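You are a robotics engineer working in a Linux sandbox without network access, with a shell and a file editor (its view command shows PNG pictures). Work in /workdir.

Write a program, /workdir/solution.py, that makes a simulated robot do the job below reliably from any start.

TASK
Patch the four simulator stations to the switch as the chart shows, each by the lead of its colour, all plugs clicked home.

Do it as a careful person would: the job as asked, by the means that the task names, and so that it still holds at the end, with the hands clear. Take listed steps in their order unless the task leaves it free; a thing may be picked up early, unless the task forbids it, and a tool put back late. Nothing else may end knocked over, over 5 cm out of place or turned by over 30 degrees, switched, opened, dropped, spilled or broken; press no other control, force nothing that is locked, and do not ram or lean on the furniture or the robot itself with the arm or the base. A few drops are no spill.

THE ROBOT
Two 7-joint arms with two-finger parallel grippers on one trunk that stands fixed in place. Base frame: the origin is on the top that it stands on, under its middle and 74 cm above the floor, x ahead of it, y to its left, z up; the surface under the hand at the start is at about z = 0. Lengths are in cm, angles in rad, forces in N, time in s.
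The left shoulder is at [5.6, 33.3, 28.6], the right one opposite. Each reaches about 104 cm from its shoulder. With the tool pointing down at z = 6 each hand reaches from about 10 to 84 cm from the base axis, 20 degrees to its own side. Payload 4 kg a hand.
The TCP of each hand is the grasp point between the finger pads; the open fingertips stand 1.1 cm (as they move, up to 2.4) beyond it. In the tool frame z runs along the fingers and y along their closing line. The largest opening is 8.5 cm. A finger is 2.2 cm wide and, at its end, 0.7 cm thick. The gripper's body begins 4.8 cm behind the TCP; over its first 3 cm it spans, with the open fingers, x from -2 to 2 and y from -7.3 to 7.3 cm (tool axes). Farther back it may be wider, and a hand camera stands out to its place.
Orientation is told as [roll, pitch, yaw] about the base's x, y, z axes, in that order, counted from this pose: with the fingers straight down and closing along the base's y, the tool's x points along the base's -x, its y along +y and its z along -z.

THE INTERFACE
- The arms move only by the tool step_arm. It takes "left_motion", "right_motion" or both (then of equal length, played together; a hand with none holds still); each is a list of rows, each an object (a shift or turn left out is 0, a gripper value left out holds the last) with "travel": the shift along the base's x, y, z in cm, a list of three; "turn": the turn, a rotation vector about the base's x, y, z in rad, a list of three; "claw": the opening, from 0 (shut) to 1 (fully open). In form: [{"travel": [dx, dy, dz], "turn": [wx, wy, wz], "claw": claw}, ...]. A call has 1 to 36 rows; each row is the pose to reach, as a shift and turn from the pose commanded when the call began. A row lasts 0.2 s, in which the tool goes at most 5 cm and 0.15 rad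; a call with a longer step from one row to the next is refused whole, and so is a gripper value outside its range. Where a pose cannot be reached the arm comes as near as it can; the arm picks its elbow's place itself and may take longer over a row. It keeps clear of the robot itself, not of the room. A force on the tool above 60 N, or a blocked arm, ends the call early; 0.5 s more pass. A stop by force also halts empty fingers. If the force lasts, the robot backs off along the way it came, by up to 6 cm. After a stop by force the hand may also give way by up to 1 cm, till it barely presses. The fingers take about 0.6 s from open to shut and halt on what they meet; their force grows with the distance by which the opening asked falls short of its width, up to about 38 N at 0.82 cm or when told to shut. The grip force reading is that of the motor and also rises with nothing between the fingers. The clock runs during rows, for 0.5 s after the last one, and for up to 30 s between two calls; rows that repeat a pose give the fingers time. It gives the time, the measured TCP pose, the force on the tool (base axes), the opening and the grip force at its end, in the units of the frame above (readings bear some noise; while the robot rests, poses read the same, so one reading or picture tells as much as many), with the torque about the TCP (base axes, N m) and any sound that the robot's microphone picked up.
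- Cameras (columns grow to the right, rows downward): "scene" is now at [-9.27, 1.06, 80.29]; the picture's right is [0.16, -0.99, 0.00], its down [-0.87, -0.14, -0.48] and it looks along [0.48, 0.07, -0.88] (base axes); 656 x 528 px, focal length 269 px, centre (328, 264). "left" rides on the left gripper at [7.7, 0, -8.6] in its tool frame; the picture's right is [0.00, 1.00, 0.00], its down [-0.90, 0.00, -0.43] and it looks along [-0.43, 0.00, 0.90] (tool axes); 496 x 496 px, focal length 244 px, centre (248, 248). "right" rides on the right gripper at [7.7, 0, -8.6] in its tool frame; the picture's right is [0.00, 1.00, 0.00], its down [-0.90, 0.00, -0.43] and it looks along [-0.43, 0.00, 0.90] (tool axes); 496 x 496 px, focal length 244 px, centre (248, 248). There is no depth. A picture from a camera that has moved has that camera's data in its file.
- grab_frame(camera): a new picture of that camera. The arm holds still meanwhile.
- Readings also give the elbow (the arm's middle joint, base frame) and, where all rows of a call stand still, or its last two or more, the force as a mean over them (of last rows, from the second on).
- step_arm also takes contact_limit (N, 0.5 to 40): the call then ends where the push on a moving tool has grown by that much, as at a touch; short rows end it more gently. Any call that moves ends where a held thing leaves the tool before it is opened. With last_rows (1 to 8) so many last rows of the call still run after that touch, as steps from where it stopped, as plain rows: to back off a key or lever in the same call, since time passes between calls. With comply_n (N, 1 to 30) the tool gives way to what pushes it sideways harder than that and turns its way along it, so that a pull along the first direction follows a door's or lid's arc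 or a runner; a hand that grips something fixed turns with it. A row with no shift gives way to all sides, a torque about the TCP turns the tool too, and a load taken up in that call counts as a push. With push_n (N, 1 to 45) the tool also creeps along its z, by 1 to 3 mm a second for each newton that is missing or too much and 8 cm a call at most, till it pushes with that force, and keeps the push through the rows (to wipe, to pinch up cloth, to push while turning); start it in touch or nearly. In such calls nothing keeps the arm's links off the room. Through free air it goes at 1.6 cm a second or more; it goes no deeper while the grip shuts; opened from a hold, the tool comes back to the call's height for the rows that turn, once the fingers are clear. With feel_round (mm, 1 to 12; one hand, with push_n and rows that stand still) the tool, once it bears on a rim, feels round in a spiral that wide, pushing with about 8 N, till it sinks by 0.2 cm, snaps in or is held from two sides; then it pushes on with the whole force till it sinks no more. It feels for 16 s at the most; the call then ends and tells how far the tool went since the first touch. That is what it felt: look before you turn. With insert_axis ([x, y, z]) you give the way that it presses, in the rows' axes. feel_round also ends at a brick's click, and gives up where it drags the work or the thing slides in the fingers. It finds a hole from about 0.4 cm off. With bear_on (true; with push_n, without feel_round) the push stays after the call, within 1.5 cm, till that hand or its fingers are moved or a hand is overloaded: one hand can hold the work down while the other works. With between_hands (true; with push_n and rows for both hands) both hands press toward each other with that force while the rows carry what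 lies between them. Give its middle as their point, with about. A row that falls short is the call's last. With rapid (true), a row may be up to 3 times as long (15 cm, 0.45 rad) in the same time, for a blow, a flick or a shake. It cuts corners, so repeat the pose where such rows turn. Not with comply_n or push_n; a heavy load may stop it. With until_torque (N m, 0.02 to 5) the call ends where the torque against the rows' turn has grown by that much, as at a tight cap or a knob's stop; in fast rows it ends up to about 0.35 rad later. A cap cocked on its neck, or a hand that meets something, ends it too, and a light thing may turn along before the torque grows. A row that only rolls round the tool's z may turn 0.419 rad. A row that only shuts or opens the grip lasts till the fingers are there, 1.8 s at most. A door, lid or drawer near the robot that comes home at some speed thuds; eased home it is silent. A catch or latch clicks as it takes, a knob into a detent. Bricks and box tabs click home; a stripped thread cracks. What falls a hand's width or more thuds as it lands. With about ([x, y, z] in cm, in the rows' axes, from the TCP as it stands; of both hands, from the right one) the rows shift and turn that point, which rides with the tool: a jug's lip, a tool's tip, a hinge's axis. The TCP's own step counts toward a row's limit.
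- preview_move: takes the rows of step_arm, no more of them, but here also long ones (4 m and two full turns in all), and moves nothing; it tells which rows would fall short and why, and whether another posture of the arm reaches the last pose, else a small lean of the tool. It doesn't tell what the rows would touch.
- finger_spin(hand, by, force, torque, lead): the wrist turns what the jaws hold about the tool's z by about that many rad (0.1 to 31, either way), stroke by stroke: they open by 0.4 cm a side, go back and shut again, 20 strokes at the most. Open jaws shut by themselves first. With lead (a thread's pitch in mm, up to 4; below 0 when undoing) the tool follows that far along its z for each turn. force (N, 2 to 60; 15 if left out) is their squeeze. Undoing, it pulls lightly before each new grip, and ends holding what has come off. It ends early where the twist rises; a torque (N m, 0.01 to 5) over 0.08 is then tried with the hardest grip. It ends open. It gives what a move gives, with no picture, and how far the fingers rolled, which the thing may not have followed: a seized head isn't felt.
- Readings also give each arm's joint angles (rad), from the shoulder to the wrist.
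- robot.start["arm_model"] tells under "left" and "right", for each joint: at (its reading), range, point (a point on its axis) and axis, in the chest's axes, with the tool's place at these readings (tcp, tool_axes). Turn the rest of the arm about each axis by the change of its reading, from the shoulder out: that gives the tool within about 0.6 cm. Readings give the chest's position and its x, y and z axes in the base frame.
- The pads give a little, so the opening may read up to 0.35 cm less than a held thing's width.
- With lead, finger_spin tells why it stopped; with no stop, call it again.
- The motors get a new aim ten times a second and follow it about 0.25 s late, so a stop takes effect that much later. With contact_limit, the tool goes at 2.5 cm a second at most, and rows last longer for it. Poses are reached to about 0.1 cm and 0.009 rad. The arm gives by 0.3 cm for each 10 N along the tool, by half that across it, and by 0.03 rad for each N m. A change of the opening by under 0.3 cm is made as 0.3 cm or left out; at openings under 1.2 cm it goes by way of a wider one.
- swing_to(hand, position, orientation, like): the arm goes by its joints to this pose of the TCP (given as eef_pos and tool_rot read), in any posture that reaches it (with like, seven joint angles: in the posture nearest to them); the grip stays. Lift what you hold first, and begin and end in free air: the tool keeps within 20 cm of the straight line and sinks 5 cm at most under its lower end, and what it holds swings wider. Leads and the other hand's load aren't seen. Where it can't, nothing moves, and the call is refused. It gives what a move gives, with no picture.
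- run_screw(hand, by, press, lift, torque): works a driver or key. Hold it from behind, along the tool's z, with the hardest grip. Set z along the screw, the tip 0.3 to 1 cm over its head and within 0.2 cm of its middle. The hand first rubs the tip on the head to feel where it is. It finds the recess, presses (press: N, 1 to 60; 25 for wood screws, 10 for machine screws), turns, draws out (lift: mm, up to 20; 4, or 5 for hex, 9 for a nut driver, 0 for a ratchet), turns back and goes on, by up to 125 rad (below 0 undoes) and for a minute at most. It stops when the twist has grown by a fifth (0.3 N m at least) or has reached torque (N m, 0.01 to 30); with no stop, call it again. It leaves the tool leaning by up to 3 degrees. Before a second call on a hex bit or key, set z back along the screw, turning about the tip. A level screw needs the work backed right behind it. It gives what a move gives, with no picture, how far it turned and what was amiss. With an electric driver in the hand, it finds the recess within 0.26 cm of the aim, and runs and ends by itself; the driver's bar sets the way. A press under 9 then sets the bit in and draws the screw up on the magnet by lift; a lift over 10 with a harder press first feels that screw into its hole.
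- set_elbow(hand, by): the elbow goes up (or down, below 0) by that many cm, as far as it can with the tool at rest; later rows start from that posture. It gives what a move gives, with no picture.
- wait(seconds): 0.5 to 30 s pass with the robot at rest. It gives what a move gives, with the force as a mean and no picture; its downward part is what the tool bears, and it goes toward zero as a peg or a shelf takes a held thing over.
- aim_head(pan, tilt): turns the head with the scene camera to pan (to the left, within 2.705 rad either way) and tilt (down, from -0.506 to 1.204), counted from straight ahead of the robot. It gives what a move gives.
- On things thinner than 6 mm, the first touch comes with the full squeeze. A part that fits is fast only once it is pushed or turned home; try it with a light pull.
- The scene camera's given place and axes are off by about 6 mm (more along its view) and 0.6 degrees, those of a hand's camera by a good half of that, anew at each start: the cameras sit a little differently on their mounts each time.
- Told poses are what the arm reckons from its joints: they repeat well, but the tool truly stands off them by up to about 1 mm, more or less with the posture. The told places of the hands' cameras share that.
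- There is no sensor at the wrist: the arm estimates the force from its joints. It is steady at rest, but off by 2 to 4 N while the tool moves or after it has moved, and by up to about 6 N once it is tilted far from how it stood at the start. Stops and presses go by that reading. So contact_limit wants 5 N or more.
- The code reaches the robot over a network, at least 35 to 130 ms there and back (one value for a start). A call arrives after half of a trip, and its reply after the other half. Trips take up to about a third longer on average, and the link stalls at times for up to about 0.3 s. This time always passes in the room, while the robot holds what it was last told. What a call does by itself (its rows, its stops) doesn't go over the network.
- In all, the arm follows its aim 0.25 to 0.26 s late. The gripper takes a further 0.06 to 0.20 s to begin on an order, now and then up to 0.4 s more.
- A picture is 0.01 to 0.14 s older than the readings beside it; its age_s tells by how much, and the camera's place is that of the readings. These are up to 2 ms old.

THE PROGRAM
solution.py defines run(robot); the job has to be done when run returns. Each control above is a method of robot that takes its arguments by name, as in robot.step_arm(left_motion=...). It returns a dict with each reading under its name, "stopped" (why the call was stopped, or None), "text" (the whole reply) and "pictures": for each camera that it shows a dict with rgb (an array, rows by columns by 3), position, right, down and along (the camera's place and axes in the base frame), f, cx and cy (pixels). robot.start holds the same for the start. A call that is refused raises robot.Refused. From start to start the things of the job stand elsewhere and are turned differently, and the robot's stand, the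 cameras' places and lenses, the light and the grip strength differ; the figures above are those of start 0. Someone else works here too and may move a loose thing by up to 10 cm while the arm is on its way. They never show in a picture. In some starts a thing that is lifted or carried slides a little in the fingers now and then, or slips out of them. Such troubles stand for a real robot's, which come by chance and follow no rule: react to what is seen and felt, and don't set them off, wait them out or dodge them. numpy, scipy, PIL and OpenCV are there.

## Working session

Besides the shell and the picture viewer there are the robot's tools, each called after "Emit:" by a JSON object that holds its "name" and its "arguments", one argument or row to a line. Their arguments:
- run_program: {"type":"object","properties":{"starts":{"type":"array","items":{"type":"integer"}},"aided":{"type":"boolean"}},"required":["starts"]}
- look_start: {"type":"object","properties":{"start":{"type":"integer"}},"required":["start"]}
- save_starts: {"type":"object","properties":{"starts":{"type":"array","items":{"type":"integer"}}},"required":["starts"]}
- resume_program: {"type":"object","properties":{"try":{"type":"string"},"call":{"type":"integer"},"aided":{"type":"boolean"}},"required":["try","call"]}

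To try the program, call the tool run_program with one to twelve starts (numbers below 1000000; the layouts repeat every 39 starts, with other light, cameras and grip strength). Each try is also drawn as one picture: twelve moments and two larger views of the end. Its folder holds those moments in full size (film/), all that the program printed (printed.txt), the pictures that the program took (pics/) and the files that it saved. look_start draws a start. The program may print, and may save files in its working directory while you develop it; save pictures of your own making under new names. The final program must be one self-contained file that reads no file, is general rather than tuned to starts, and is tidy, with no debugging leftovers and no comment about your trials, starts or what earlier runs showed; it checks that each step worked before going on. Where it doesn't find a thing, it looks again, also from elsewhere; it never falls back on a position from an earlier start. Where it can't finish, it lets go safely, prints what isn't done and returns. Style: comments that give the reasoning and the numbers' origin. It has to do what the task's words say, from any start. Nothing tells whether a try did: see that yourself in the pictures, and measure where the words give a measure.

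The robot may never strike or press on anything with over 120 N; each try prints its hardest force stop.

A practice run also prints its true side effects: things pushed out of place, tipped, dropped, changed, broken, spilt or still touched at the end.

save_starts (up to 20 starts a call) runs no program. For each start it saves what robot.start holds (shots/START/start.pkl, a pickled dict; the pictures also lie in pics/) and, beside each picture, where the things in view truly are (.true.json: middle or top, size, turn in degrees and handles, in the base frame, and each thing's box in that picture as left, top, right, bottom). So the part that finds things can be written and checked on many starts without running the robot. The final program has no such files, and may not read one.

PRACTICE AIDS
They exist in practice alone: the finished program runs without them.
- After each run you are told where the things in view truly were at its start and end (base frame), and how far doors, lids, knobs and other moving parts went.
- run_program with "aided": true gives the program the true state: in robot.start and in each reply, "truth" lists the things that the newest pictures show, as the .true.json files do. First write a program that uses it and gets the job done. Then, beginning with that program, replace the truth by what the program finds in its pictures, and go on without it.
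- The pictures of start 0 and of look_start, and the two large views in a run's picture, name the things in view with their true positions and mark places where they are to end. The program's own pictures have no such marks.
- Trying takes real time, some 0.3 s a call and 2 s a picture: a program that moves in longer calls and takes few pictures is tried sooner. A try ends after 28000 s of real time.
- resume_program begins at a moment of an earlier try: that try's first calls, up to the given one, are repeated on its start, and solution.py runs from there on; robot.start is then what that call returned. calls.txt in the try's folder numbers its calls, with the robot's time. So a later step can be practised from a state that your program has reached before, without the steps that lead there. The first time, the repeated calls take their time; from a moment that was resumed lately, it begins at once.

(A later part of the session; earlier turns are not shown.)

```bash
cd /workdir; cut -c1-270 runs/043_start103/log.txt
```

```text
1522.7 #4 v1 offsets_in right el21 {0: [0.06, 0.0], 1: [0.15, -0.09], 2: [0.22, 0.02], 4: [0.05, 0.19]} (0.2s)
1534.5 #9 v2 offsets_in right el35 {0: [-0.03, 0.01], 1: [0.03, -0.02], 2: [0.12, 0.0], 4: [-0.16, 0.23]} (0.3s)
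1538.3 #12 v3 offsets_in right el22 {5: [0.24, 0.04], 6: [-0.54, 0.73], 7: [-0.03, -0.04], 8: [0.05, 0.0]} (0.3s)
1543.7 #14 v4 offsets_in right el35 {5: [0.29, 0.02], 6: [-0.47, 0.61], 7: [0.05, -0.04], 8: [0.09, 0.0]} (0.3s)
1543.7 #14 v4 inspect filled [0, 1, 2, 4, 5, 6, 7, 8] raised {4: array([ 0.  , -0.06,  0.21]), 6: array([ 0.  , -0.51,  0.67])} (1.6s)
1556.7 #17 v4     step_arm {'contact_limit': 11} None ['heard: pop'] ['F[ 0.9 -1.8  5.5] at[39.7  -2.57  9.94] w2.43']
1567.6 #22 v4 withdraw to [29.44 -2.47 17.92] (0.0s)
1567.6 #22 v4 release seat[-1. -0.] z[ 0.72  0.   -0.7 ] (0.0s)
1567.6 #22 v4 press_again PRESSED 6 [ 0.   -0.51  0.67] (1.4s)
1586.5 #33 v4 press_down NOSNAP F[ 0.6 -0.8  5.8] sank 0.09 (0.0s)
1596.3 #37 v4 withdraw to [29.33 10.79 18.03] (0.0s)
1596.3 #37 v4 release seat[-1. -0.] z[ 0.81  0.   -0.59] (0.1s)
1596.3 #37 v4 press_again PRESSED 4 [ 0.   -0.06  0.21] (1.1s)
1600.3 #39 v5 offsets_in right el21 {0: [0.03, 0.0], 1: [0.14, -0.07], 2: [0.2, 0.03], 4: [0.05, 0.12]} (0.3s)
1606.9 #41 v6 offsets_in right el35 {0: [-0.02, 0.0], 1: [0.05, -0.01], 2: [0.14, 0.01], 4: [-0.15, 0.15]} (0.2s)
1610.8 #44 v7 offsets_in right el22 {5: [0.23, 0.06], 6: None, 7: [-0.05, -0.02], 8: [0.02, 0.02]} (0.4s)
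1616.0 #46 v8 offsets_in right el35 {5: [0.23, 0.0], 6: [-0.53, 1.2], 7: [0.03, -0.01], 8: [0.08, 0.01]} (0.3s)
1616.0 #46 v8 inspect filled [0, 1, 2, 4, 5, 6, 7, 8] raised {4: array([ 0.  , -0.05,  0.14]), 6: array([ 0.  , -0.53,  1.2 ])} (1.5s)
1638.7 #54 v8 withdraw to [29.53 -2.52 18.02] (0.0s)
1638.7 #54 v8 release seat[-1. -0.] z[ 0.62  0.   -0.79] (0.0s)
1638.7 #54 v8 press_again PRESSED 6 [ 0.   -0.53  1.2 ] (1.5s)
1656.5 #64 v8 press_down NOSNAP F[0.6 1.3 5.9] sank 0.04 (0.0s)
1666.5 #68 v8 withdraw to [29.42 10.8  17.97] (0.0s)
1666.5 #68 v8 release seat[-1. -0.] z[ 0.72  0.   -0.7 ] (0.0s)
1666.5 #68 v8 press_again PRESSED 4 [ 0.   -0.05  0.14] (1.1s)
1670.0 #70 v9 offsets_in right el21 {0: [0.04, 0.0], 1: [0.13, -0.08], 2: [0.21, 0.02], 4: [0.04, 0.12]} (0.3s)
1676.6 #72 v10 offsets_in right el35 {0: [-0.01, 0.0], 1: [0.05, -0.0], 2: [0.13, 0.0], 4: [-0.16, 0.14]} (0.3s)
1680.6 #75 v11 offsets_in right el22 {5: [0.25, 0.06], 6: None, 7: [-0.03, -0.02], 8: [0.05, 0.02]} (0.4s)
1685.8 #77 v12 offsets_in right el35 {5: [0.26, 0.0], 6: [-0.44, 1.17], 7: [0.05, -0.02], 8: [0.09, 0.01]} (0.3s)
1685.8 #77 v12 inspect filled [0, 1, 2, 4, 5, 6, 7, 8] raised {6: array([ 0.  , -0.44,  1.17])} (1.7s)
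1707.9 #85 v12 withdraw to [29.67 -2.43 17.96] (0.0s)
1707.9 #85 v12 release seat[-1. -0.] z[ 0.5   0.   -0.87] (0.0s)
1707.9 #85 v12 press_again PRESSED 6 [ 0.   -0.44  1.17] (1.5s)
1710.7 #87 v13 offsets_in right el23 {5: [0.24, 0.04], 6: [0.24, 0.68], 7: [0.01, -0.04], 8: [0.08, 0.0]} (0.3s)
1713.6 #89 v14 offsets_in right el35 {5: [0.27, 0.0], 6: [-0.51, 1.22], 7: [0.06, -0.03], 8: [0.11, 0.01]} (0.3s)
1713.6 #89 v14 PRINT the yellow plug has come out of its port
1718.3 #92 v15 offsets_in right el21 {0: [0.03, 0.0], 1: [0.13, -0.09], 2: [0.19, 0.01], 4: [0.02, 0.09]} (0.2s)
1724.8 #94 v16 offsets_in right el35 {0: [-0.02, 0.0], 1: [0.04, -0.02], 2: [0.12, 0.0], 4: [-0.19, 0.15]} (0.3s)
1724.8 #94 v16 inspect filled [0, 1, 2, 4, 5, 7, 8] raised {} (1.5s)
1769.6 #121 v27 look_for yellow right ['[45.41 -1.81  7.37] nose[ 0.1   0.97 -0.24] roll4'] T[(array([45.3, -1. ,  7. ]), -1, 78, 8.0)] (4.4s)
1769.6 #121 v27 way_to_port right plug[45. -2.] port 6 lean 46 roll 0.06 cost 5.1 [-1. -0.] way[1.71 0.   0.  ] (3.7s)
1786.1 #126 v28 look_again [45.39 -1.76  7.39] nose[ 0.07  0.98 -0.2 ] roll-1 mis 0.12/0.06 (0.2s)
1787.9 #128 v29 look_again [45.39 -1.74  7.38] nose[ 0.05  0.98 -0.18] roll-1 mis 0.13/0.07 (0.2s)
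1790.7 #130 v29 grip w 1.44 tip[ 0.08 -0.    0.42] lean46.2 (0.5s)
1790.7 #131 v29 onward_route port 6 seat[-1. -0.] run 4.0 way[1.66 0.   0.  ] (0.1s)
1793.1 #133 v30 check_hold tip[0.03 0.04 0.42] lean46.1 mis 0.13/0.06 at [45.44 -1.15 11.24] T[(array([45.3, -1.1, 11. ]), -3, 78, 12.0)] (0.1s)
1798.6 #135 v31 check_hold tip[ 0.17 -0.01  0.42] lean46.2 mis 0.11/0.04 at [37.89 -1.92  8.59] T[(array([38.1, -1.9,  8.4]), 93, 2, 10.3)] (0.1s)
1818.2 #137 v31     step_arm {'push_n': 10, 'feel_round': 4, 'insert_axis': [0, 0, -1]} None ['the right tool went since the first touch: [-0.21, -0.39, -0.34]'] ['F[-0.8 -0.7 14. ] at[39.51 -2.37 10.07] w1.41']
1818.2 #137 v31     SEAT est [-0.2  -0.51  1.16]
1818.2 #138 v32 check_hold tip[ 0.48 -0.01  0.42] lean46.2 mis 0.14/0.03 at [41.68 -2.45  8.26] T[(array([42.1, -2.4,  8.1]), 89, 11, 10.0)] (0.1s)
1818.2 #138 v32 off_seat [-0.2  -0.52  1.47] F[-0.8 -0.7 14. ] (0.1s)
1819.4 #139 v32 finds_port False (0.2s)
1822.5 #141 v32     step_arm {'contact_limit': 8} stopped in row 3 (right hand): the force on the tool changed by as much as was asked; the commanded pose now lies on the row's line, as far along as the tool got [] ['F[-0.4 -0.4  3.3] at[39.39 -1.83 10.08] w1.41']
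1822.5 #141 v32 sweep_port SWEPT [-0.33  0.03  1.46] F[-0.4 -0.4  3.3] (0.0s)
1839.5 #142 v32     step_arm {'push_n': 10, 'feel_round': 4, 'insert_axis': [0, 0, -1]} None ['the right tool went since the first touch: [0.25, -0.32, -0.23]'] ['F[2.  4.1 9.9] at[39.64 -2.15  9.84] w1.41']
1839.5 #142 v32     SEAT est [-0.08 -0.33  1.23]
1839.5 #143 v33 check_hold tip[0.72 0.01 0.42] lean46.2 mis 0.17/0.03 at [41.8  -2.26  8.26] T[(array([42.1, -2.2,  8.1]), 90, 7, 10.0)] (0.1s)
1839.5 #143 v33 off_seat [-0.08 -0.34  1.47] F[2.  4.1 9.9] (0.1s)
1840.7 #144 v33 finds_port False (0.2s)
1840.7 #144 v33 SETBACK in push_home : the yellow plug has missed its port  mis 0.17/0.03
1860.2 #149 v33 withdraw to [30.49 -2.9  18.02] (0.1s)
1873.9 #157 v36 look_for yellow right ['[38.66 -0.97  6.42] nose[0.52 0.82 0.25] roll20'] T[(array([38.8, -0.3,  6.5]), -49, 102, 7.8)] (2.8s)
1873.9 #157 v36 way_to_port left plug[39. -1.] port 6 lean 46 roll -0.13 cost 14.9 [-1. -0.] way[2.1 0.  0. ] (1.6s)
1873.9 #157 v36 way_to_spot right plug[39. -1.] port None lean 80 roll -0.13 cost 10.7 [30.25  3.28  0.65] nose[-0.38  0.92  0.  ] roll0 way[0.96 0.   0.  ] (4.1s)
1904.4 #169 v39 look_for yellow left ['[38.61 -0.84  6.3 ] nose[0.53 0.82 0.23] roll20'] T[(array([38.8, -0.3,  6.5]), -49, 102, 7.8)] (1.6s)
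1904.4 #169 v39 way_to_port left plug[39. -1.] port 6 lean 46 roll -0.13 cost 11.5 [-1. -0.] way[2.11 0.   0.  ] (1.7s)
1918.6 #173 v40 look_again [38.65 -0.84  6.29] nose[0.52 0.82 0.23] roll20 mis 0.19/0.12 (0.2s)
1920.4 #175 v41 look_again [38.67 -0.84  6.27] nose[0.51 0.82 0.25] roll20 mis 0.20/0.12 (0.2s)
1925.4 #179 v41 grip w 1.41 tip[-0.08 -0.    0.26] lean46.4 (0.4s)
1925.4 #179 v41 SETBACK in onward_route : as it is held, the yellow plug can't reach a port  mis 0.20/0.12
1935.4 #182 v41 withdraw to [28.82  0.9  17.81] (0.0s)
1948.6 #190 v44 look_for yellow left ['[38.06  0.06  4.33] nose[ 0.46  0.74 -0.5 ] roll19'] T[(array([38.2,  0.5,  3.9]), 17, 57, 5.7)] (2.4s)
1948.6 #190 v44 way_to_port none (0.0s)
1948.6 #190 v44 way_to_spot none (0.1s)
1977.3 #204 v49 cord_line yellow n 41 [[37.0, -1.6, 5.5], [35.5, -1.0, 2.9], [36.2, 2.6, 2.4], [37.4, 6.3, 1.9], [38.7, 8.1, 0.2], [37.0, 5.3, 2.2], [35.7, 1.6, 3.0], [35.3, -2.0, 4.1], [37.0, -0.9, 6.0], [38.9, 0.5, 3.4], [38.4, -1.3, 0.2]] (2.9s)
1977.3 #204 v49 cord_line red n 11 [[41.7, 17.8, 9.7], [42.5, 20.8, 10.7], [42.9, 24.1, 8.6]] (1.1s)
1977.3 #204 v49 cord_line green n 41 [[41.7, 11.0, 9.7], [40.6, 11.9, 12.7], [39.7, 12.7, 9.1], [38.3, 11.3, 6.0], [36.0, 9.2, 3.6], [34.0, 7.2, 0.8], [33.3, 3.7, 0.5], [35.0, 0.7, 2.3], [37.2, -1.2, 4.9], [39.8, -3.0, 7.3], [41.3, -4.8, 10.4]] (2.6s)
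1977.3 #204 v49 cord_line purple n 41 [[41.7, 21.2, 9.7], [42.8, 19.4, 12.6], [44.2, 15.7, 12.7], [45.8, 12.1, 13.1], [48.1, 8.9, 14.0], [50.7, 6.1, 14.8], [50.9, 2.2, 14.6], [48.5, -0.6, 13.4], [46.1, -3.7, 12.9], [44.6, -7.3, 12.9], [43.0, -11.0, 12.3]] (2.7s)
1977.3 #204 v49 cord_holds 54 (6.3s)
1977.3 #204 v49 pull [35.3  -2.09  1.55] nose[ 0.17  0.76 -0.62] roll0 lean 80 to [26.45 -6.12  3.02] (0.0s)
2004.0 #209 v49 SETBACK in pull_cord : the fingers missed the yellow cord  mis 0.15/0.05
2016.2 #213 v49 withdraw to [26.38 -4.39 17.04] (0.0s)
2031.8 #222 v52 look_for yellow left ['[37.08 -1.69  1.23] nose[0.78 0.62 0.03] roll4'] T[(array([37.6, -1.3,  1. ]), -48, 89, 1.9)] (1.4s)
2031.8 #222 v52 way_to_port left plug[37. -2.] port 6 lean 38 roll 0.06 cost 6.6 [-1. -0.] way[-3.78  0.    0.  ] (2.0s)
2053.9 #227 v53 look_again [37.1  -1.71  1.18] nose[0.75 0.66 0.06] roll-7 mis 0.26/0.11 (0.7s)
2057.8 #229 v54 look_again [37.16 -1.74  1.1 ] nose[0.76 0.65 0.04] roll-25 mis 0.23/0.11 (0.9s)
2061.6 #231 v54 grip w 1.54 tip[ 0.15 -0.    0.6 ] lean38.1 (1.9s)
2062.8 #232 v54 SETBACK in onward_route : the fingers closed to 1.54 cm, not squarely on the yellow boot  mis 0.23/0.11
2076.1 #238 v54 withdraw to [28.72 -2.95 16.61] (0.0s)
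2097.3 #246 v57 look_for yellow left ['[36.98 -1.71  1.14] nose[0.77 0.63 0.11] roll0'] T[(array([37.5, -1.3,  0.9]), -49, 89, 1.8)] (1.2s)
2097.3 #246 v57 way_to_port left plug[37. -2.] port 6 lean 30 roll 0.00 cost 12.0 [-1. -0.] way[-3.82  0.7   0.  ] (1.6s)
2115.7 #250 v58 look_again [37.   -1.71  1.13] nose[0.77 0.63 0.11] roll-0 mis 0.17/0.06 (0.5s)
2119.4 #252 v59 look_again [37.01 -1.72  1.12] nose[0.76 0.64 0.12] roll-0 mis 0.20/0.06 (0.7s)
2123.0 #254 v59 grip w 1.44 tip[ 0.29 -0.    0.64] lean29.8 (1.3s)
2123.0 #255 v59 onward_route port 6 seat[-1. -0.] run 4.0 way[-3.84  0.7   0.  ] (0.1s)
2126.9 #257 v60 check_hold tip[0.35 0.06 0.64] lean29.8 mis 0.12/0.06 at [37.52 -1.39  9.11] T[(array([37.5, -1.3,  8.8]), -51, 95, 9.7)] (0.1s)
2136.4 #260 v61 check_hold tip[0.5  0.02 0.64] lean29.8 mis 0.11/0.03 at [37.79 -1.74  8.58] T[(array([38. , -1.8,  8.4]), 92, 2, 10.2)] (0.1s)
2156.1 #262 v61     step_arm {'push_n': 10, 'feel_round': 4, 'insert_axis': [0, 0, -1]} None ['the left tool went since the first touch: [0.57, -0.11, -0.24]'] ['F[-2.   5.3  7.3] at[40.51 -1.9  10.25] w1.41']
2156.1 #262 v61     SEAT est [ 0.59 -0.13  1.25]
2156.1 #263 v62 check_hold tip[0.77 0.   0.63] lean29.8 mis 0.12/0.02 at [42.35 -1.91  8.31] T[(array([42.6, -1.9,  8.1]), 92, 4, 10.0)] (0.1s)
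2156.1 #263 v62 off_seat [ 0.58 -0.15  1.52] F[-2.   5.3  7.3] (0.1s)
2157.2 #264 v62 finds_port False (0.2s)
2160.3 #266 v62     step_arm {'contact_limit': 8} stopped in row 2 (left hand): the force on the tool changed by as much as was asked; the commanded pose now lies on the row's line, as far along as the tool got [] ['F[0.3 2.2 1.5] at[39.1  -1.69 10.27] w1.41']
2160.3 #266 v62 sweep_port SWEPT [-0.84 -0.03  1.54] F[0.3 2.2 1.5] (0.0s)
2169.3 #267 v62     step_arm {'push_n': 10, 'feel_round': 4, 'insert_axis': [0, 0, -1]} stopped in row 5 (left hand): it sank and bears again, or is held from two sides; the commanded pose is now the measured one ['the left tool went since the first touch: [0.47, 0.09, 
2169.3 #267 v62     SEAT est [-0.35  0.04  0.7 ]
2169.3 #268 v63 check_hold tip[0.77 0.03 0.63] lean29.8 mis 0.13/0.02 at [41.43 -1.71  7.49] T[(array([41.6, -1.7,  7.3]), 90, 3, 9.2)] (0.1s)
2169.3 #268 v63 off_seat [-0.35  0.06  0.7 ] F[-0.2  1.7 -0.1] (0.1s)
2169.3 #268 v63 finds_port True (0.1s)
2174.6 #273 v63     step_arm {} None ['heard: snap'] ['F[-2.5  5.  13. ] at[39.57 -1.64  8.89] w1.41']
2175.7 #274 v63 press_down snap sank 0.50 (0.0s)
2175.7 #274 v63 push_home DONE yellow 6 (0.4s)
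2185.5 #278 v63 withdraw to [29.61 -1.35 17.98] (0.0s)
2185.5 #278 v63 release seat[-1. -0.] z[ 0.51 -0.05 -0.86] (0.0s)
2188.0 #280 v64 offsets_in left el21 {5: [0.16, 0.0], 6: [0.01, 0.0], 7: [-0.08, -0.03], 8: [-0.02, 0.0]} (0.2s)
2190.9 #282 v65 offsets_in left el31 {5: [0.21, 0.07], 6: [0.02, 0.01], 7: [-0.06, -0.01], 8: [0.01, 0.0]} (0.3s)
2193.9 #284 v66 offsets_in left el22 {0: [-0.12, 0.0], 1: [-0.03, -0.11], 2: [0.05, 0.02], 4: [-0.16, 0.08]} (0.4s)
2199.1 #286 v67 offsets_in left el34 {0: [-0.15, 0.0], 1: [-0.1, -0.02], 2: [0.01, 0.03], 4: [-0.11, 0.05]} (0.3s)
2199.1 #286 v67 inspect filled [0, 1, 2, 4, 5, 6, 7, 8] raised {} (1.5s)
2209.6 #290 v67 END filled [0, 1, 2, 4, 5, 6, 7, 8] setbacks 4
```

```bash
cd /workdir; ls; wc -l src/*.py; cat tools/build.sh; ls runs | tail -20
```

```text
__pycache__
lib.py
old
pics
rough.pkl
runs
shots
solution.py
src
start0
tools
v
   121 src/a_head.py
   224 src/b_plan.py
   295 src/c_route.py
   235 src/d_arm.py
   105 src/e_rail.py
   107 src/f_chart.py
   227 src/g_plug.py
   199 src/h_bench.py
   664 src/i_job.py
  2177 total
#!/bin/bash
# build.sh [extra dev file appended]
cd /workdir; cat src/[a-z]_*.py > lib.py; cp lib.py solution.py
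if [ -n "$1" ]; then cat "$1" >> solution.py; fi
python -m py_compile solution.py
041_start25
041_start26
041_start29
041_start33
041_start38
041_start5
041_start7
042_start100
042_start103
042_start107
042_start119
042_start120
042_start122
042_start125
042_start126
042_start129
042_start132
042_start136
042_start137
043_start103
```

```bash
cd /workdir; cat src/i_job.py
```

```text
# Leeways for fit_plug.  The bench fixes a flat plug's height, roll and pitch, and a tipped one's roll;
# the fingers fix nearly all; a port leaves only the depth free.
FLAT = np.array([2.0, 2.0, 0.05, 0.02, 0.01, 1.0])
TIPPED = np.array([2.0, 2.0, 2.0, 0.02, 1.0, 1.0])
IN_HAND = np.array([0.3, 0.05, 0.03, 0.02, 0.01, 0.03])
END_ON = IN_HAND * [0.1, 1, 1, 1, 1, 1]                 # from behind, a slide along the plug can't be seen
IN_PORT = np.array([2.0, 0.1, 0.05, 0.01, 0.01, 0.01])
FROM_FRONT = np.array([2.0, 0.3, 0.002, 0.01, 0.01, 0.1])      # one view can't tell how far off a plug stands
UNLATCHED = 0.5                 # a plug that hasn't clicked stands this much higher in its port
LATCH_PLAY = 0.33               # one that has clicked can be drawn up by this much
RAISED = 0.12                   # about three times the scatter of the heights that low views give
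SQUARE_GRIP = 2 * BOOT_HALF[1] + 0.07                   # a wider opening has the boot by its edges
WIDE_GRIP = 2 * BOOT_HALF[1] - 0.025                    # a boot that sits a little askew reads wider, never narrower
DETOUR_COST = 9.0               # of laying a plug elsewhere before it is plugged in
PATIENCE = 4                    # after so many grips in vain on a plug, each further one follows a pull at its cord
QUARTER_ROLL = pose([0, 0, 0], turn(np.pi / 2 * X))

Choice = namedtuple("Choice", "cost arm plug route")
Attempt = namedtuple("Attempt", "arm lean place")


def lies_between(port, others):
    return min(others, default=port) < port < max(others, default=port)


class Patcher(Bench):
    """The job: one plug after the other from the bench into its port."""

    def __init__(self, robot):
        super().__init__(robot)
        self.patches = {}           # colour: its two ports; the leads in the order to be patched
        self.last_seen = {}         # colour: where its loose plugs were
        self.felt = {}              # colour: a loose plug's pose, with its wide side as the fingers have felt it
        self.attempts = []          # the latest grips since a plug last went home
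        self.misses = []            # the seats into which a plug would not go
        self.pulled_at = []         # where cords have been taken hold of
        self.moves = Counter()      # colour: how often its next plug has been laid elsewhere
        self.raised = {}            # port: the offset of its plug from the seat, where that isn't quite home
        self.presses = {}           # port: the leans with which its plug has been pressed again
        self.inspected = False      # nothing has been touched since the filled ports were looked at
        self.held = None            # the held plug's frame in the tool's
        self.handed_over = False    # the last step only passed the work to the other arm

    def able_arms(self):
        return [arm for arm in (self.arm, self.other(self.arm)) if arm.rail is not None]

    def open_ports(self, colour):
        return [port for port in self.patches[colour] if port not in self.filled]

    # ---- finding a lead's plugs

    def is_loose(self, plug):
        """Neither a seated plug nor one of the chart's coloured bars."""
        seated = port_points(self.rail)[list(self.filled)] + BOOT_HALF[0] * Z
        return ((np.linalg.norm(seated - plug[:3, 3], axis=1) > 1.5).all()
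                and (plug[:3, 3] - self.chart[:3, 3]) @ self.chart[:3, 2] > 1.2 + 0.1 * plug[2, 3])

    def in_port(self, colour, port, views):
        """The Sighting of a plug that would stand in the port; None if no view shows the place."""
        return fit_plug(views, colour, shifted(seat_poses(self.arm.rail, port, True)[0], UNLATCHED / 2 * Z), IN_PORT)

    def views_round(self, target):
        """Two views of a place, by the arm at work if it can get there; or none."""
        for arm in self.able_arms():
            views = self.look_at(arm, target)
            if len(views) > 1:
                self.arm = arm
                return views
        return []

    def loose_plugs(self, colour, views):
        fits = [self.in_port(colour, port, views) for port in self.open_ports(colour)]
        fits = [fit for fit in fits if fit and fit.unfilled < 0.15] + find_plugs(views, colour, self.is_open)
        return [fit.pose for fit in fits if self.is_loose(fit.pose)][:len(self.open_ports(colour))]

    def look_for(self, colour):
        """The lead's loose plugs and the views that show them; first where they were, then all round."""
        places = ((-10, -4, 0), (-8, -20, 0), (-8, 14, 0), (3, -14, 3), (3, 6, 3), (-20, -4, 0))
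        for target in [self.last_seen[colour], *placed(self.rail, places)]:
            views = self.views_round(target)
            plugs = self.loose_plugs(colour, views)
            if plugs:           # from above, a plug that its cord has tipped looks much like a flat one
                views += self.look_across(self.arm, plugs[0][:3, 3], unit(np.cross(Z, plugs[0][:3, 0] + 1e-3 * Y)))
                fits = [fit_plug(views, colour, plug) for plug in plugs]
                plugs = [fit.pose if fit and fit.unfilled < 0.25 else plug for fit, plug in zip(fits, plugs)]
                plugs = list(filter(self.is_loose, plugs))
            if plugs:
                self.last_seen[colour] = np.mean([plug[:3, 3] for plug in plugs], 0)
                return [self.settled(colour, plug, showing(views, colour, plug)) for plug in plugs], views
        return [], []

    def was_felt(self, colour, plug):
        """A released plug springs a few cm at most; but its twin lies as near as 4 cm."""
        reach = 1.5 if len(self.open_ports(colour)) == 2 else 6.0
        return colour in self.felt and np.linalg.norm(self.felt[colour][:3, 3] - plug[:3, 3]) < reach

    def as_felt(self, colour, plug):
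        """The boot's sides differ by 1 mm, which the fingers tell better than the cameras."""
        if self.was_felt(colour, plug):
            match = np.abs(self.felt[colour][:3, 1:3].T @ plug[:3, 1:3])
            if np.trace(match) < match.sum() / 2:
                return plug @ QUARTER_ROLL
        return plug

    def settled(self, colour, plug, views):
        """A plug on the bench has its wide or its narrow face down; it lies flat, or tipped by 0.2 onto its nose."""
        if plug[2, 3] > 1.5 or abs(plug[2, 0]) > 0.4:
            return self.as_felt(colour, plug)
        tipped = abs(plug[2, 0]) > 0.09
        nose = plug[:3, 0] if tipped else unit(plug[:3, 0] * [1, 1, 0])
        side, leeway = unit(np.cross(nose, Z)), TIPPED if tipped else FLAT
        faces = [(plug_pose([*plug[:2, 3], plug[2, 3] if tipped else half], nose, top), leeway[order]) for half, top, order in
                 ((BOOT_HALF[2], np.cross(side, nose), [0, 1, 2, 3, 4, 5]), (BOOT_HALF[1], side, [0, 2, 1, 3, 5, 4]))]
        if len(self.open_ports(colour)) == 2 and not self.moves[colour]:
            faces = faces[:1]           # only a cord's twist rolls a plug onto its narrow face
        free = fit_plug(views, colour, plug, rounds=1)
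        fits = [fit for guess, leeway in faces for fit in [fit_plug(views, colour, guess, leeway)] if fit]
        # The free fit always matches a little better, as it also fits the pictures' faults.
        if free and fits and min(fit.misfit for fit in fits) < free.misfit + 0.04:
            plug = min(fits, key=lambda fit: fit.misfit).pose
        return self.as_felt(colour, plug)

    def look_again(self, colour, plug, views):
        """A new picture joins the views; the plug must still be where they have it."""
        view = self.arm.picture()
        if not self.is_open(plug[None, :3, 3], view.camera[:3, 3])[0]:
            return plug
        views.append(view)
        fit = fit_plug(views, colour, plug)
        if fit is None or fit.unfilled > 0.25 or np.linalg.norm(fit.pose[:3, 3] - plug[:3, 3]) > 1.5:
            raise Setback(f"the {colour} plug is not where it was")
        return self.settled(colour, fit.pose, views)

    # ---- choosing what to do with them

    def anchor(self, colour):
        """The port that holds the lead's first plug; or None."""
        return next((port for port in self.patches[colour] if port in self.filled), None)

    def planner(self, arm, colour):
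        return RoutePlanner(self.room(arm, PARKED), arm.joints, self.misses, self.anchor(colour))

    def reluctance(self, arm, plug, lean=None):
        """The cost of doing again what has failed: the same grip, or any grip on the same plug."""
        return sum(2.5 * (attempt.arm is arm and attempt.lean == lean)
                   + 4.0 * (np.linalg.norm(attempt.place - plug[:3, 3]) < 2) for attempt in self.attempts)

    def hindrance(self, plug, plugs):
        """A plug close before the boxes has to go first, or its own cord would drag it against them."""
        depth, *depths = [(self.rail[:3, 3] - each[:3, 3]) @ self.rail[:3, 0] for each in [plug, *plugs]]
        return 12.0 * (min(depths) < min(depth, 9.5))

    def port_costs(self, colour):
        """{open port: what speaks against it}.

        A lead's near port should come first: on a way longer than half the cord, the other end
        is dragged along, even round the rail's end.  The cord's twist mostly rolls that end onto
        its side, and then the hand has to lean along the row to plug it in: so, above all, the
        last port should not lie between filled ones.
        """
        ports = self.open_ports(colour)
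        ways = np.abs(port_points(self.rail)[ports, 1] - self.last_seen[colour][1])
        costs = np.array([0.2 * way + 1.5 * max(way - 22, 0) + 40.0 * lies_between(last, [*self.filled, port])
                          for port, last, way in zip(ports, ports[::-1], ways)])
        return dict(zip(ports, costs - costs.min()))

    def way_to_port(self, colour, plugs, leans=PLUGGING_LEANS, limit=np.inf):
        """The best Choice that takes one of the plugs into a port; or None."""
        options = [(2.5 * (arm is not self.arm) + self.hindrance(plug, plugs) + 0.3 * rank + self.reluctance(arm, plug, lean),
                    arm, plug, lean) for arm in self.able_arms() for plug in plugs for rank, lean in enumerate(leans)]
        ports, best = self.port_costs(colour), None
        for cost, arm, plug, lean in sorted(options, key=lambda option: option[0]):
            # No route costs much less than 2.5.
            hopeful = {port: extra for port, extra in ports.items() if cost + extra + 2.5 < limit}
            doubt = 0.0 if self.was_felt(colour, plug) or len(ports) == 2 else 2.0
            route = hopeful and self.planner(arm, colour).to_port(plug, lean, hopeful, doubt)
            if route and cost + route.cost < limit:
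                best, limit = Choice(cost + route.cost, arm, plug, route), cost + route.cost
        return best

    def open_bench(self):
        """Places before the boxes, clear of the robot's own foot."""
        places = placed(self.rail, list(product(np.arange(-8, -30, -3.5), np.arange(RAIL_RIGHT - 2, RAIL_LEFT + 1, 3.5), [0])))
        return places[places[:, 0] > 12]

    def free_spots(self, colour, plug, plugs, views):
        """Places and directions to lay a plug down in, the best first.

        A bent cord flings a released plug round, so it should trail straight behind it.
        """
        angles = np.arange(16) * np.pi / 8
        spots = plug_pose(self.open_bench()[:, None] + BOOT_HALF[2] * Z,
                          np.c_[np.cos(angles), np.sin(angles), 0 * angles], Z).reshape(-1, 4, 4)
        outline = np.array([(x, y, -0.4) for x in np.arange(-3, 3.1, 0.75) for y in np.arange(-2.25, 2.3, 0.75)])
        points = outline @ np.swapaxes(spots[:, :3, :3], 1, 2) + spots[:, None, :3, 3]
        taken, seen = other_leads_at(views, colour, points)
        pull = (spots[:, :3, 3] - (plug[:3, 3] - 10 * plug[:3, 0]))[:, :2]
        bend = np.arccos(np.clip((unit(pull) * spots[:, :2, 0]).sum(1), -1, 1))
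        shift = np.linalg.norm(spots[:, :2, 3] - plug[:2, 3], axis=1)
        tried = sum(np.linalg.norm(spots[:, :3, 3] - attempt.place, axis=1) < 6 for attempt in self.attempts)
        costs = (6.0 * taken.any(1) + 2.0 * (~seen).mean(1) + 5 * bend + 0.15 * shift + 0.5 * tried
                 + 0.5 * np.maximum(10 - np.linalg.norm(pull, axis=1), 0))
        usable = (gap_to_boxes(self.rail, points).min(1) > 2.5) & (shift > 4)       # off the rail's base plate
        for twin, back in product(plugs, (0, 3, 6)):
            usable &= (twin is plug) | (np.linalg.norm(spots[:, :3, 3] - back * spots[:, :3, 0] - twin[:3, 3], axis=1) > 4.5)
        if self.anchor(colour) is not None:
            anchor = port_points(self.rail)[self.anchor(colour)]
            usable &= np.linalg.norm(spots[:, :3, 3] - 4 * spots[:, :3, 0] - anchor, axis=1) < TETHER - 7
        return spots[usable][np.argsort(costs[usable])]

    def way_to_spot(self, colour, plugs, views):
        """A Choice that lays a plug elsewhere, at the cost of taking it to its port from there; or None."""
        choices, hopeless = [], 2 * AWKWARD_COST
        for arm, plug in sorted(product(self.able_arms(), plugs),
                                key=lambda pair: self.reluctance(*pair) + self.hindrance(pair[1], plugs)):
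            planner = self.planner(arm, colour)
            leans = sorted(CARRYING_LEANS, key=lambda lean: self.reluctance(arm, plug, lean))
            lifts = list(islice(((lean, *lift) for lean in leans for lift in [planner.lift(plug, lean)] if lift), 3))
            routes = (next(filter(None, (planner.to_spot(frame, chains, lean, spot) for lean, frame, chains in lifts)), None)
                      for spot in self.free_spots(colour, plug, plugs, views)[:150 if lifts else 0])
            for route in islice(filter(None, routes), 20):
                lying = route.goal @ np.linalg.inv(route.frame) @ plug
                onward = self.way_to_port(colour, [lying], PLUGGING_LEANS[:7] if choices else PLUGGING_LEANS, hopeless)
                choices.append(Choice((onward.cost if onward else hopeless) + self.hindrance(plug, plugs), arm, plug, route))
                if onward and not onward.route.awkward:
                    return choices[-1]
        return min(choices, key=lambda choice: choice.cost, default=None)

    # ---- handling a plug

    def can_carry(self, grasp, route):
        """The robot's own verdict on the way from the grasp to the route's goal."""
        above, goal = raised(grasp, route.frame), grasp_pose(route.goal, route.lean)
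        ending = [raised(goal, route.goal), goal] if route.port is None else list(docking_way(goal, route.run_in))
        return self.arm.can_follow([grasp, above] + carry(above, ending[0], route.way) + ending[1:])

    def grip(self, colour, plug, route, views):
        """Come down over the plug, looking twice on the way, and close on it; gives the grip's frame."""
        arm, grasp = self.arm, grasp_pose(route.frame, route.lean)
        views = showing(views, colour, plug)
< truncated lines 243-389 >
        try:
            if held is not None and arm.opening > 0.9 and len(arm.trail) > 1:
                start, *rest = arm.trail
                way_back = [tool for tool in rest[::-1] if tool[2, 3] > start[2, 3] + 1.2]
                if not arm.feels_something(way_back + [shifted(start, 1.2 * Z)], SNAG_FORCE + 5):
                    arm.feels_something([start], 8)
        except Setback as setback:
            print(setback)
        try:
            arm.set_opening(GRIP_OPENING)
            if arm.tool[2, 3] < 5:
                self.back_away(arm, [3.5 * Z, -4 * arm.tool[:3, 2], 2 * Z])
            self.withdraw(arm)
        except Setback as setback:
            print(setback)

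    # ---- freeing a plug that the fingers can't get at

    def cord_holds(self, colour, line, views):
        """(cm from the loose end, frame like a plug's) to take hold of a cord by; first those near that end and clear of cords."""
        anchors = {name: self.anchor(name) for name in self.patches if name != colour}
        others = [cord_line(views, name, seat_poses(self.arm.rail, port, True)[0], self.is_open)
                  for name, port in anchors.items() if port is not None]
        holds = []
        for i in range(2, len(line) - 2):
            middle, along = line[i - 1:i + 2].mean(0), unit(line[i + 2] - line[i - 2])
            if abs(along[2]) < 0.7:
                top, near = unit(Z - along[2] * along), np.vstack([*others, line[:max(i - 4, 0)], line[i + 5:], 99 * Z])
                crowded = np.linalg.norm(near[:, None] - middle - np.arange(5)[:, None] * Z, axis=2).min() < 2.2
                tried = sum(np.linalg.norm(middle - place) < 3 for place in self.pulled_at)
                # Deep between the pads, or by the fingertips where the cord lies on a box.
                holds += [(i + 15 * (crowded + tried) - 2 * depth, i, plug_pose(middle - depth * top, nose, top))
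                          for nose in (along, -along) for depth in (1.8, -0.2)[:1 + (middle[2] > BOX_TOP)]]
        return [hold[1:] for hold in sorted(holds, key=lambda hold: hold[0])]

    def pull_goals(self, colour, line, rest, hold, views):
        """Places to draw a cord to, the best first: so far off its line that its end comes out 10 cm before the ports."""
        goals, place = self.open_bench(), hold[:3, 3] * [1, 1, 0]
        usable = goals[:, 0] < self.rail[0, 3] - 10
        if self.anchor(colour) is not None:
            usable &= np.linalg.norm(goals - port_points(self.rail)[self.anchor(colour)], axis=1) < TETHER
        goals = goals[usable]
        needed = 5 + 0.3 * rest + 0.7 * max(line[0, 0] - self.rail[0, 3] + 10, 0)
        away = np.linalg.norm(goals[:, None, :2] - line[:, :2], axis=2).min(1)
        ways = place + (goals - place)[:, None] * np.linspace(0.1, 1.1, 40)[:, None]
        crossed = other_leads_at(views, colour, ways)[0]
        for point in line[rest + 6:]:
            crossed |= np.linalg.norm(ways - point, axis=2) < 1
        return goals[np.argsort(np.abs(away - needed) + 0.4 * np.linalg.norm(goals - place, axis=1) + 6 * crossed.any(1))][:5]

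    def pull_cord(self, colour, plugs):
        """Draw the lead's loose end into the open: its cord runs through the fingers as they slide over the bench."""
        anchor, self.attempts = self.anchor(colour), self.attempts[1 - PATIENCE:]
        if not plugs and anchor is None:
            raise Setback(f"the {colour} lead was not found")
        start = plugs[len(self.pulled_at) % len(plugs)] if plugs else seat_poses(self.arm.rail, anchor, True)[0]
        middle = (start[:3, 3] + self.last_seen[colour]) / 2 + 2 * Z
        views = [view for aside in (-7, 7) for view in self.views_round(middle + aside * Y)]
        views += self.look_across(self.arm, middle - 2 * X, X)
        line = cord_line(views, colour, start, self.is_open)[::1 if plugs else -1]
        pulls = ((arm, hold, self.planner(arm, colour).pull(hold, lean, goals))
                 for rest, hold in self.cord_holds(colour, line, views)
                 for goals in [self.pull_goals(colour, line, rest, hold, views)]
                 for arm, lean in product(self.able_arms(), CARRYING_LEANS[:3]))
        arm, hold, pull = next((option for option in pulls if option[2]), (None, None, None))
        if pull is None:
            raise Setback(f"neither arm can take the {colour} plug or its cord")
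        self.arm, (posture, (above, grasp, *way)) = arm, pull
        self.pulled_at.append(hold[:3, 3])
        self.park(self.other(arm))
        self.travel(arm, posture, above)
        arm.feels_something([grasp], 10)
        arm.set_opening(0.0)
        if arm.opening < CORD_RADIUS:
            raise Setback(f"the fingers missed the {colour} cord")
        arm.set_opening(1.0)            # too narrow for a boot
        arm.feels_something(way, TUG_FORCE)
        self.last_seen[colour] = (arm.tool[:3, 3] + line[0]) / 2 * [1, 1, 0]
        self.let_go()

    # ---- checking the plugged plugs

    def offsets_in(self, view, ports):
        """{port: its plug's offset from the seat, or None if the port is empty}, for the ports that a view shows."""
        offsets = {}
        for port in ports:
            seat = seat_poses(self.arm.rail, port, True)[0]
            fit = fit_plug([view], self.filled[port], shifted(seat, UNLATCHED / 2 * Z), FROM_FRONT)
            if fit:
                offsets[port] = (fit.pose - seat)[:3, 3] if fit.unfilled < 0.4 else None
        # The camera's error is the same for all of them, and most are home.
        level = np.median([0, *(offset[2] for offset in offsets.values() if offset is not None)])
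        return {port: None if offset is None else offset - level * Z for port, offset in offsets.items()}

    def sight_ports(self, ports):
        """What offsets_in gives for two views of neighbouring ports, as low as the arms can get them."""
        middle, views, sightings = port_points(self.rail)[ports].mean(0) + Z, [], []
        for low, arm in product((True, False), self.able_arms()):
            while len(views) < 2:
                new = self.look_level(arm, middle, views) if low else self.look_across(arm, middle, X)
                if not new:
                    break
                self.arm, views = arm, views + new
                sightings.append(self.offsets_in(new[0], [port for port in ports if port in self.filled]))
        return sightings

    def reopen(self, port):
        colour = self.filled.pop(port)
        self.last_seen[colour] = port_points(self.rail)[port] * [1, 1, 0] - 8 * X
        print(f"the {colour} plug has come out of its port")

    def inspect(self):
        """A tug on a cord can draw its plug up without a sound: all filled ports are looked at."""
        for arm in self.arms:
            arm.heard_pop = False
        groups = [list(range(SWITCH_PORTS)), list(range(SWITCH_PORTS, len(PORT_OFFSETS)))]
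        for ports in sorted(groups, key=lambda ports: abs(port_points(self.rail)[ports, 1].mean() - self.arm.tool[1, 3])):
            filled = [port for port in ports if port in self.filled]
            sightings = self.sight_ports(ports) if filled else []
            for port in filled:
                shown = [sighting[port] for sighting in sightings if port in sighting]
                offsets = [offset for offset in shown if offset is not None]
                offset = np.mean(offsets, 0) if offsets else 1.5 * RAISED * Z       # a hidden plug is pressed to be sure
                unlatched, presses = offset[2] > LATCH_PLAY, len(self.presses[port])
                if (shown and not offsets) or (unlatched and presses > 2):
                    self.reopen(port)
                elif unlatched or (offset[2] > RAISED and presses < 2):
                    self.raised[port] = offset

    def press_again(self, port, offset):
        """Take a raised plug by its boot and press it home; each time with another lean."""
        colour, unlatched, tried = self.filled[port], offset[2] > LATCH_PLAY, self.presses[port]
        options = [(route.cost + 0.3 * rank + 2.5 * (arm is not self.arm) + 5 * (lean in tried), arm, route)
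                   for arm in self.able_arms() for rank, lean in enumerate(PLUGGING_LEANS)
                   for route in [self.planner(arm, colour).to_seated(port, offset + 0.15 * Z, lean)]
                   if route and (unlatched or not route.awkward)]
        _, arm, route = min(options, key=lambda option: option[0], default=(None, None, None))
        tried.append(route and route.lean)
        if route is None:
            raise Setback(f"neither arm can get at the raised {colour} plug")
        self.arm, (_, _, grasp, back) = arm, docking_way(route.frame @ grip_pose(route.lean), 0)
        self.park(self.other(arm))
        self.travel(arm, route.posture, back)
        arm.feels_something([grasp], TUG_FORCE)
        if not arm.is_at(grasp, 0.8, 0.1):
            arm.feels_something([back], TUG_FORCE)
            raise Setback(f"the fingers met something before the raised {colour} plug")
        arm.set_opening(0.0)
        if arm.opening > 1.0:
            arm.feels_something([shifted(arm.tool, -offset[1] * Y)], SNAG_FORCE)
            arm.press_down(40 if unlatched else 20)
        self.release(route.goal)

    # ---- the whole job

    def choose(self, colour, plugs, views):
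        """The best Choice: straight to a port, or by way of another spot; or None."""
        choice = self.way_to_port(colour, plugs)
        detour = DETOUR_COST * (1 + 0.5 * self.moves[colour])
        if choice is None or choice.cost > detour + 5:
            other = self.way_to_spot(colour, plugs, views)
            if other and (choice is None or other.cost + detour < choice.cost):
                return other
        return choice

    def advance(self, colour):
        """One step nearer: a plug goes into a port, or to a better place, or the other arm takes over."""
        plugs, views = self.look_for(colour)
        hopeful = [plug for plug in plugs
                   if sum(np.linalg.norm(attempt.place - plug[:3, 3]) < 3 for attempt in self.attempts) < PATIENCE]
        choice = self.choose(colour, plugs, views) if hopeful else None
        if choice is None:
            self.pull_cord(colour, plugs)
            return
        _, arm, plug, route = choice
        # The arm that grips should have seen the plug itself, as its own errors then cancel; it gets one chance.
        self.handed_over, self.arm = arm is not self.arm and not self.handed_over, arm
        if self.handed_over:
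            return
        self.attempts.append(Attempt(arm, route.lean, plug[:3, 3]))
        frame = self.grip(colour, plug, route, views)
        try:
            if route.port is None:
                self.lay_down(colour, frame, route)
                self.moves[colour] += 1
            else:
                self.plug_in(colour, frame, route)
                self.attempts, self.moves[colour] = [], 0
        except Touch:                   # a caught cord stays caught, whatever the grip
            self.attempts.append(self.attempts[-1])
            raise

    def arrange(self, patches, views):
        """The order of the leads.

        A lead that lies on another goes before it, or it would be dragged along.  Each lead
        should keep one port outside the filled ones (see port_costs).  For the rest, the leads
        nearest the boxes go first, before other leads' arches hang over them.
        """
        grid = plane_grid(self.rail, (-30, -4), (-50, 45), 10, CORD_RADIUS)
        for colour in patches:
            seen = sum(view.sample(grid, view.colours[colour]) > COLOURED for view in views) + 1e-6
            self.last_seen[colour] = np.average(grid.reshape(-1, 3), 0, seen.ravel())
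        on_top = lying_on(views, grid)

        def cost(order):
            buried = sum(on_top[later, earlier] > on_top[earlier, later] + 1 for earlier, later in combinations(order, 2))
            enclosed = sum(all(lies_between(port, [other for earlier in order[:i] for other in patches[earlier]])
                               for port in patches[colour]) for i, colour in enumerate(order))
            return buried, enclosed, sum(i * self.last_seen[colour][0] for i, colour in enumerate(order))

        return {colour: patches[colour] for colour in min(permutations(patches), key=cost)}

    def measure(self):
        """Each arm measures the ports while they are still open; the first that can also reads the chart."""
        self.find_rail()
        for arm in self.arms:
            arm.set_opening(GRIP_OPENING)
        middle, views, patches = port_points(self.rail).mean(0), [], None
        for arm in sorted(self.arms, key=lambda arm: np.linalg.norm(arm.linkage.points[1] - middle)):
            try:
                own_views, self.arm = self.survey(arm), arm
                views += own_views
                patches = patches or self.study_chart(arm, own_views)
            except Setback as setback:
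                print(setback)
        if not patches:
            raise Setback("the chart has not been read")
        for y in (-20, 18):
            views += self.views_round(placed(self.rail, [-11, y, 0]))
        self.patches = self.arrange(patches, views)

    def patch_all(self):
        self.measure()
        steps = Counter()
        for _ in range(80):
            # A lead that gives trouble waits while the others have their turn.
            colour = min(filter(self.open_ports, self.patches), key=lambda name: steps[name] // 16, default=None)
            try:
                if self.raised:
                    self.inspected = False
                    self.press_again(*self.raised.popitem())
                elif any(arm.heard_pop for arm in self.arms) or (colour is None and not self.inspected):
                    self.inspect()
                    self.inspected = True
                elif colour is None:
                    return
                else:
                    steps[colour], self.inspected = steps[colour] + 1, False
                    self.advance(colour)
            except Setback as setback:
                print(setback)
                self.let_go()

    def stand_clear(self):
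        for arm in (self.arm, self.other(self.arm)):
            try:
                self.park(arm)
            except Setback as setback:
                print(setback)


def run(robot):
    patcher = Patcher(robot)
    try:
        patcher.patch_all()
    except Setback as setback:
        print(f"Not done: no lead is patched, as {setback}.")
    if patcher.rail is not None:
        patcher.stand_clear()
    for colour in patcher.patches:
        if patcher.open_ports(colour):
            print(f"Not done: {len(patcher.open_ports(colour))} of the {colour} lead's plugs are not in their ports.")
    if patcher.filled and (patcher.raised or not patcher.inspected):
        print("Not done: the plugs in the ports have not all been seen to be home.")
```

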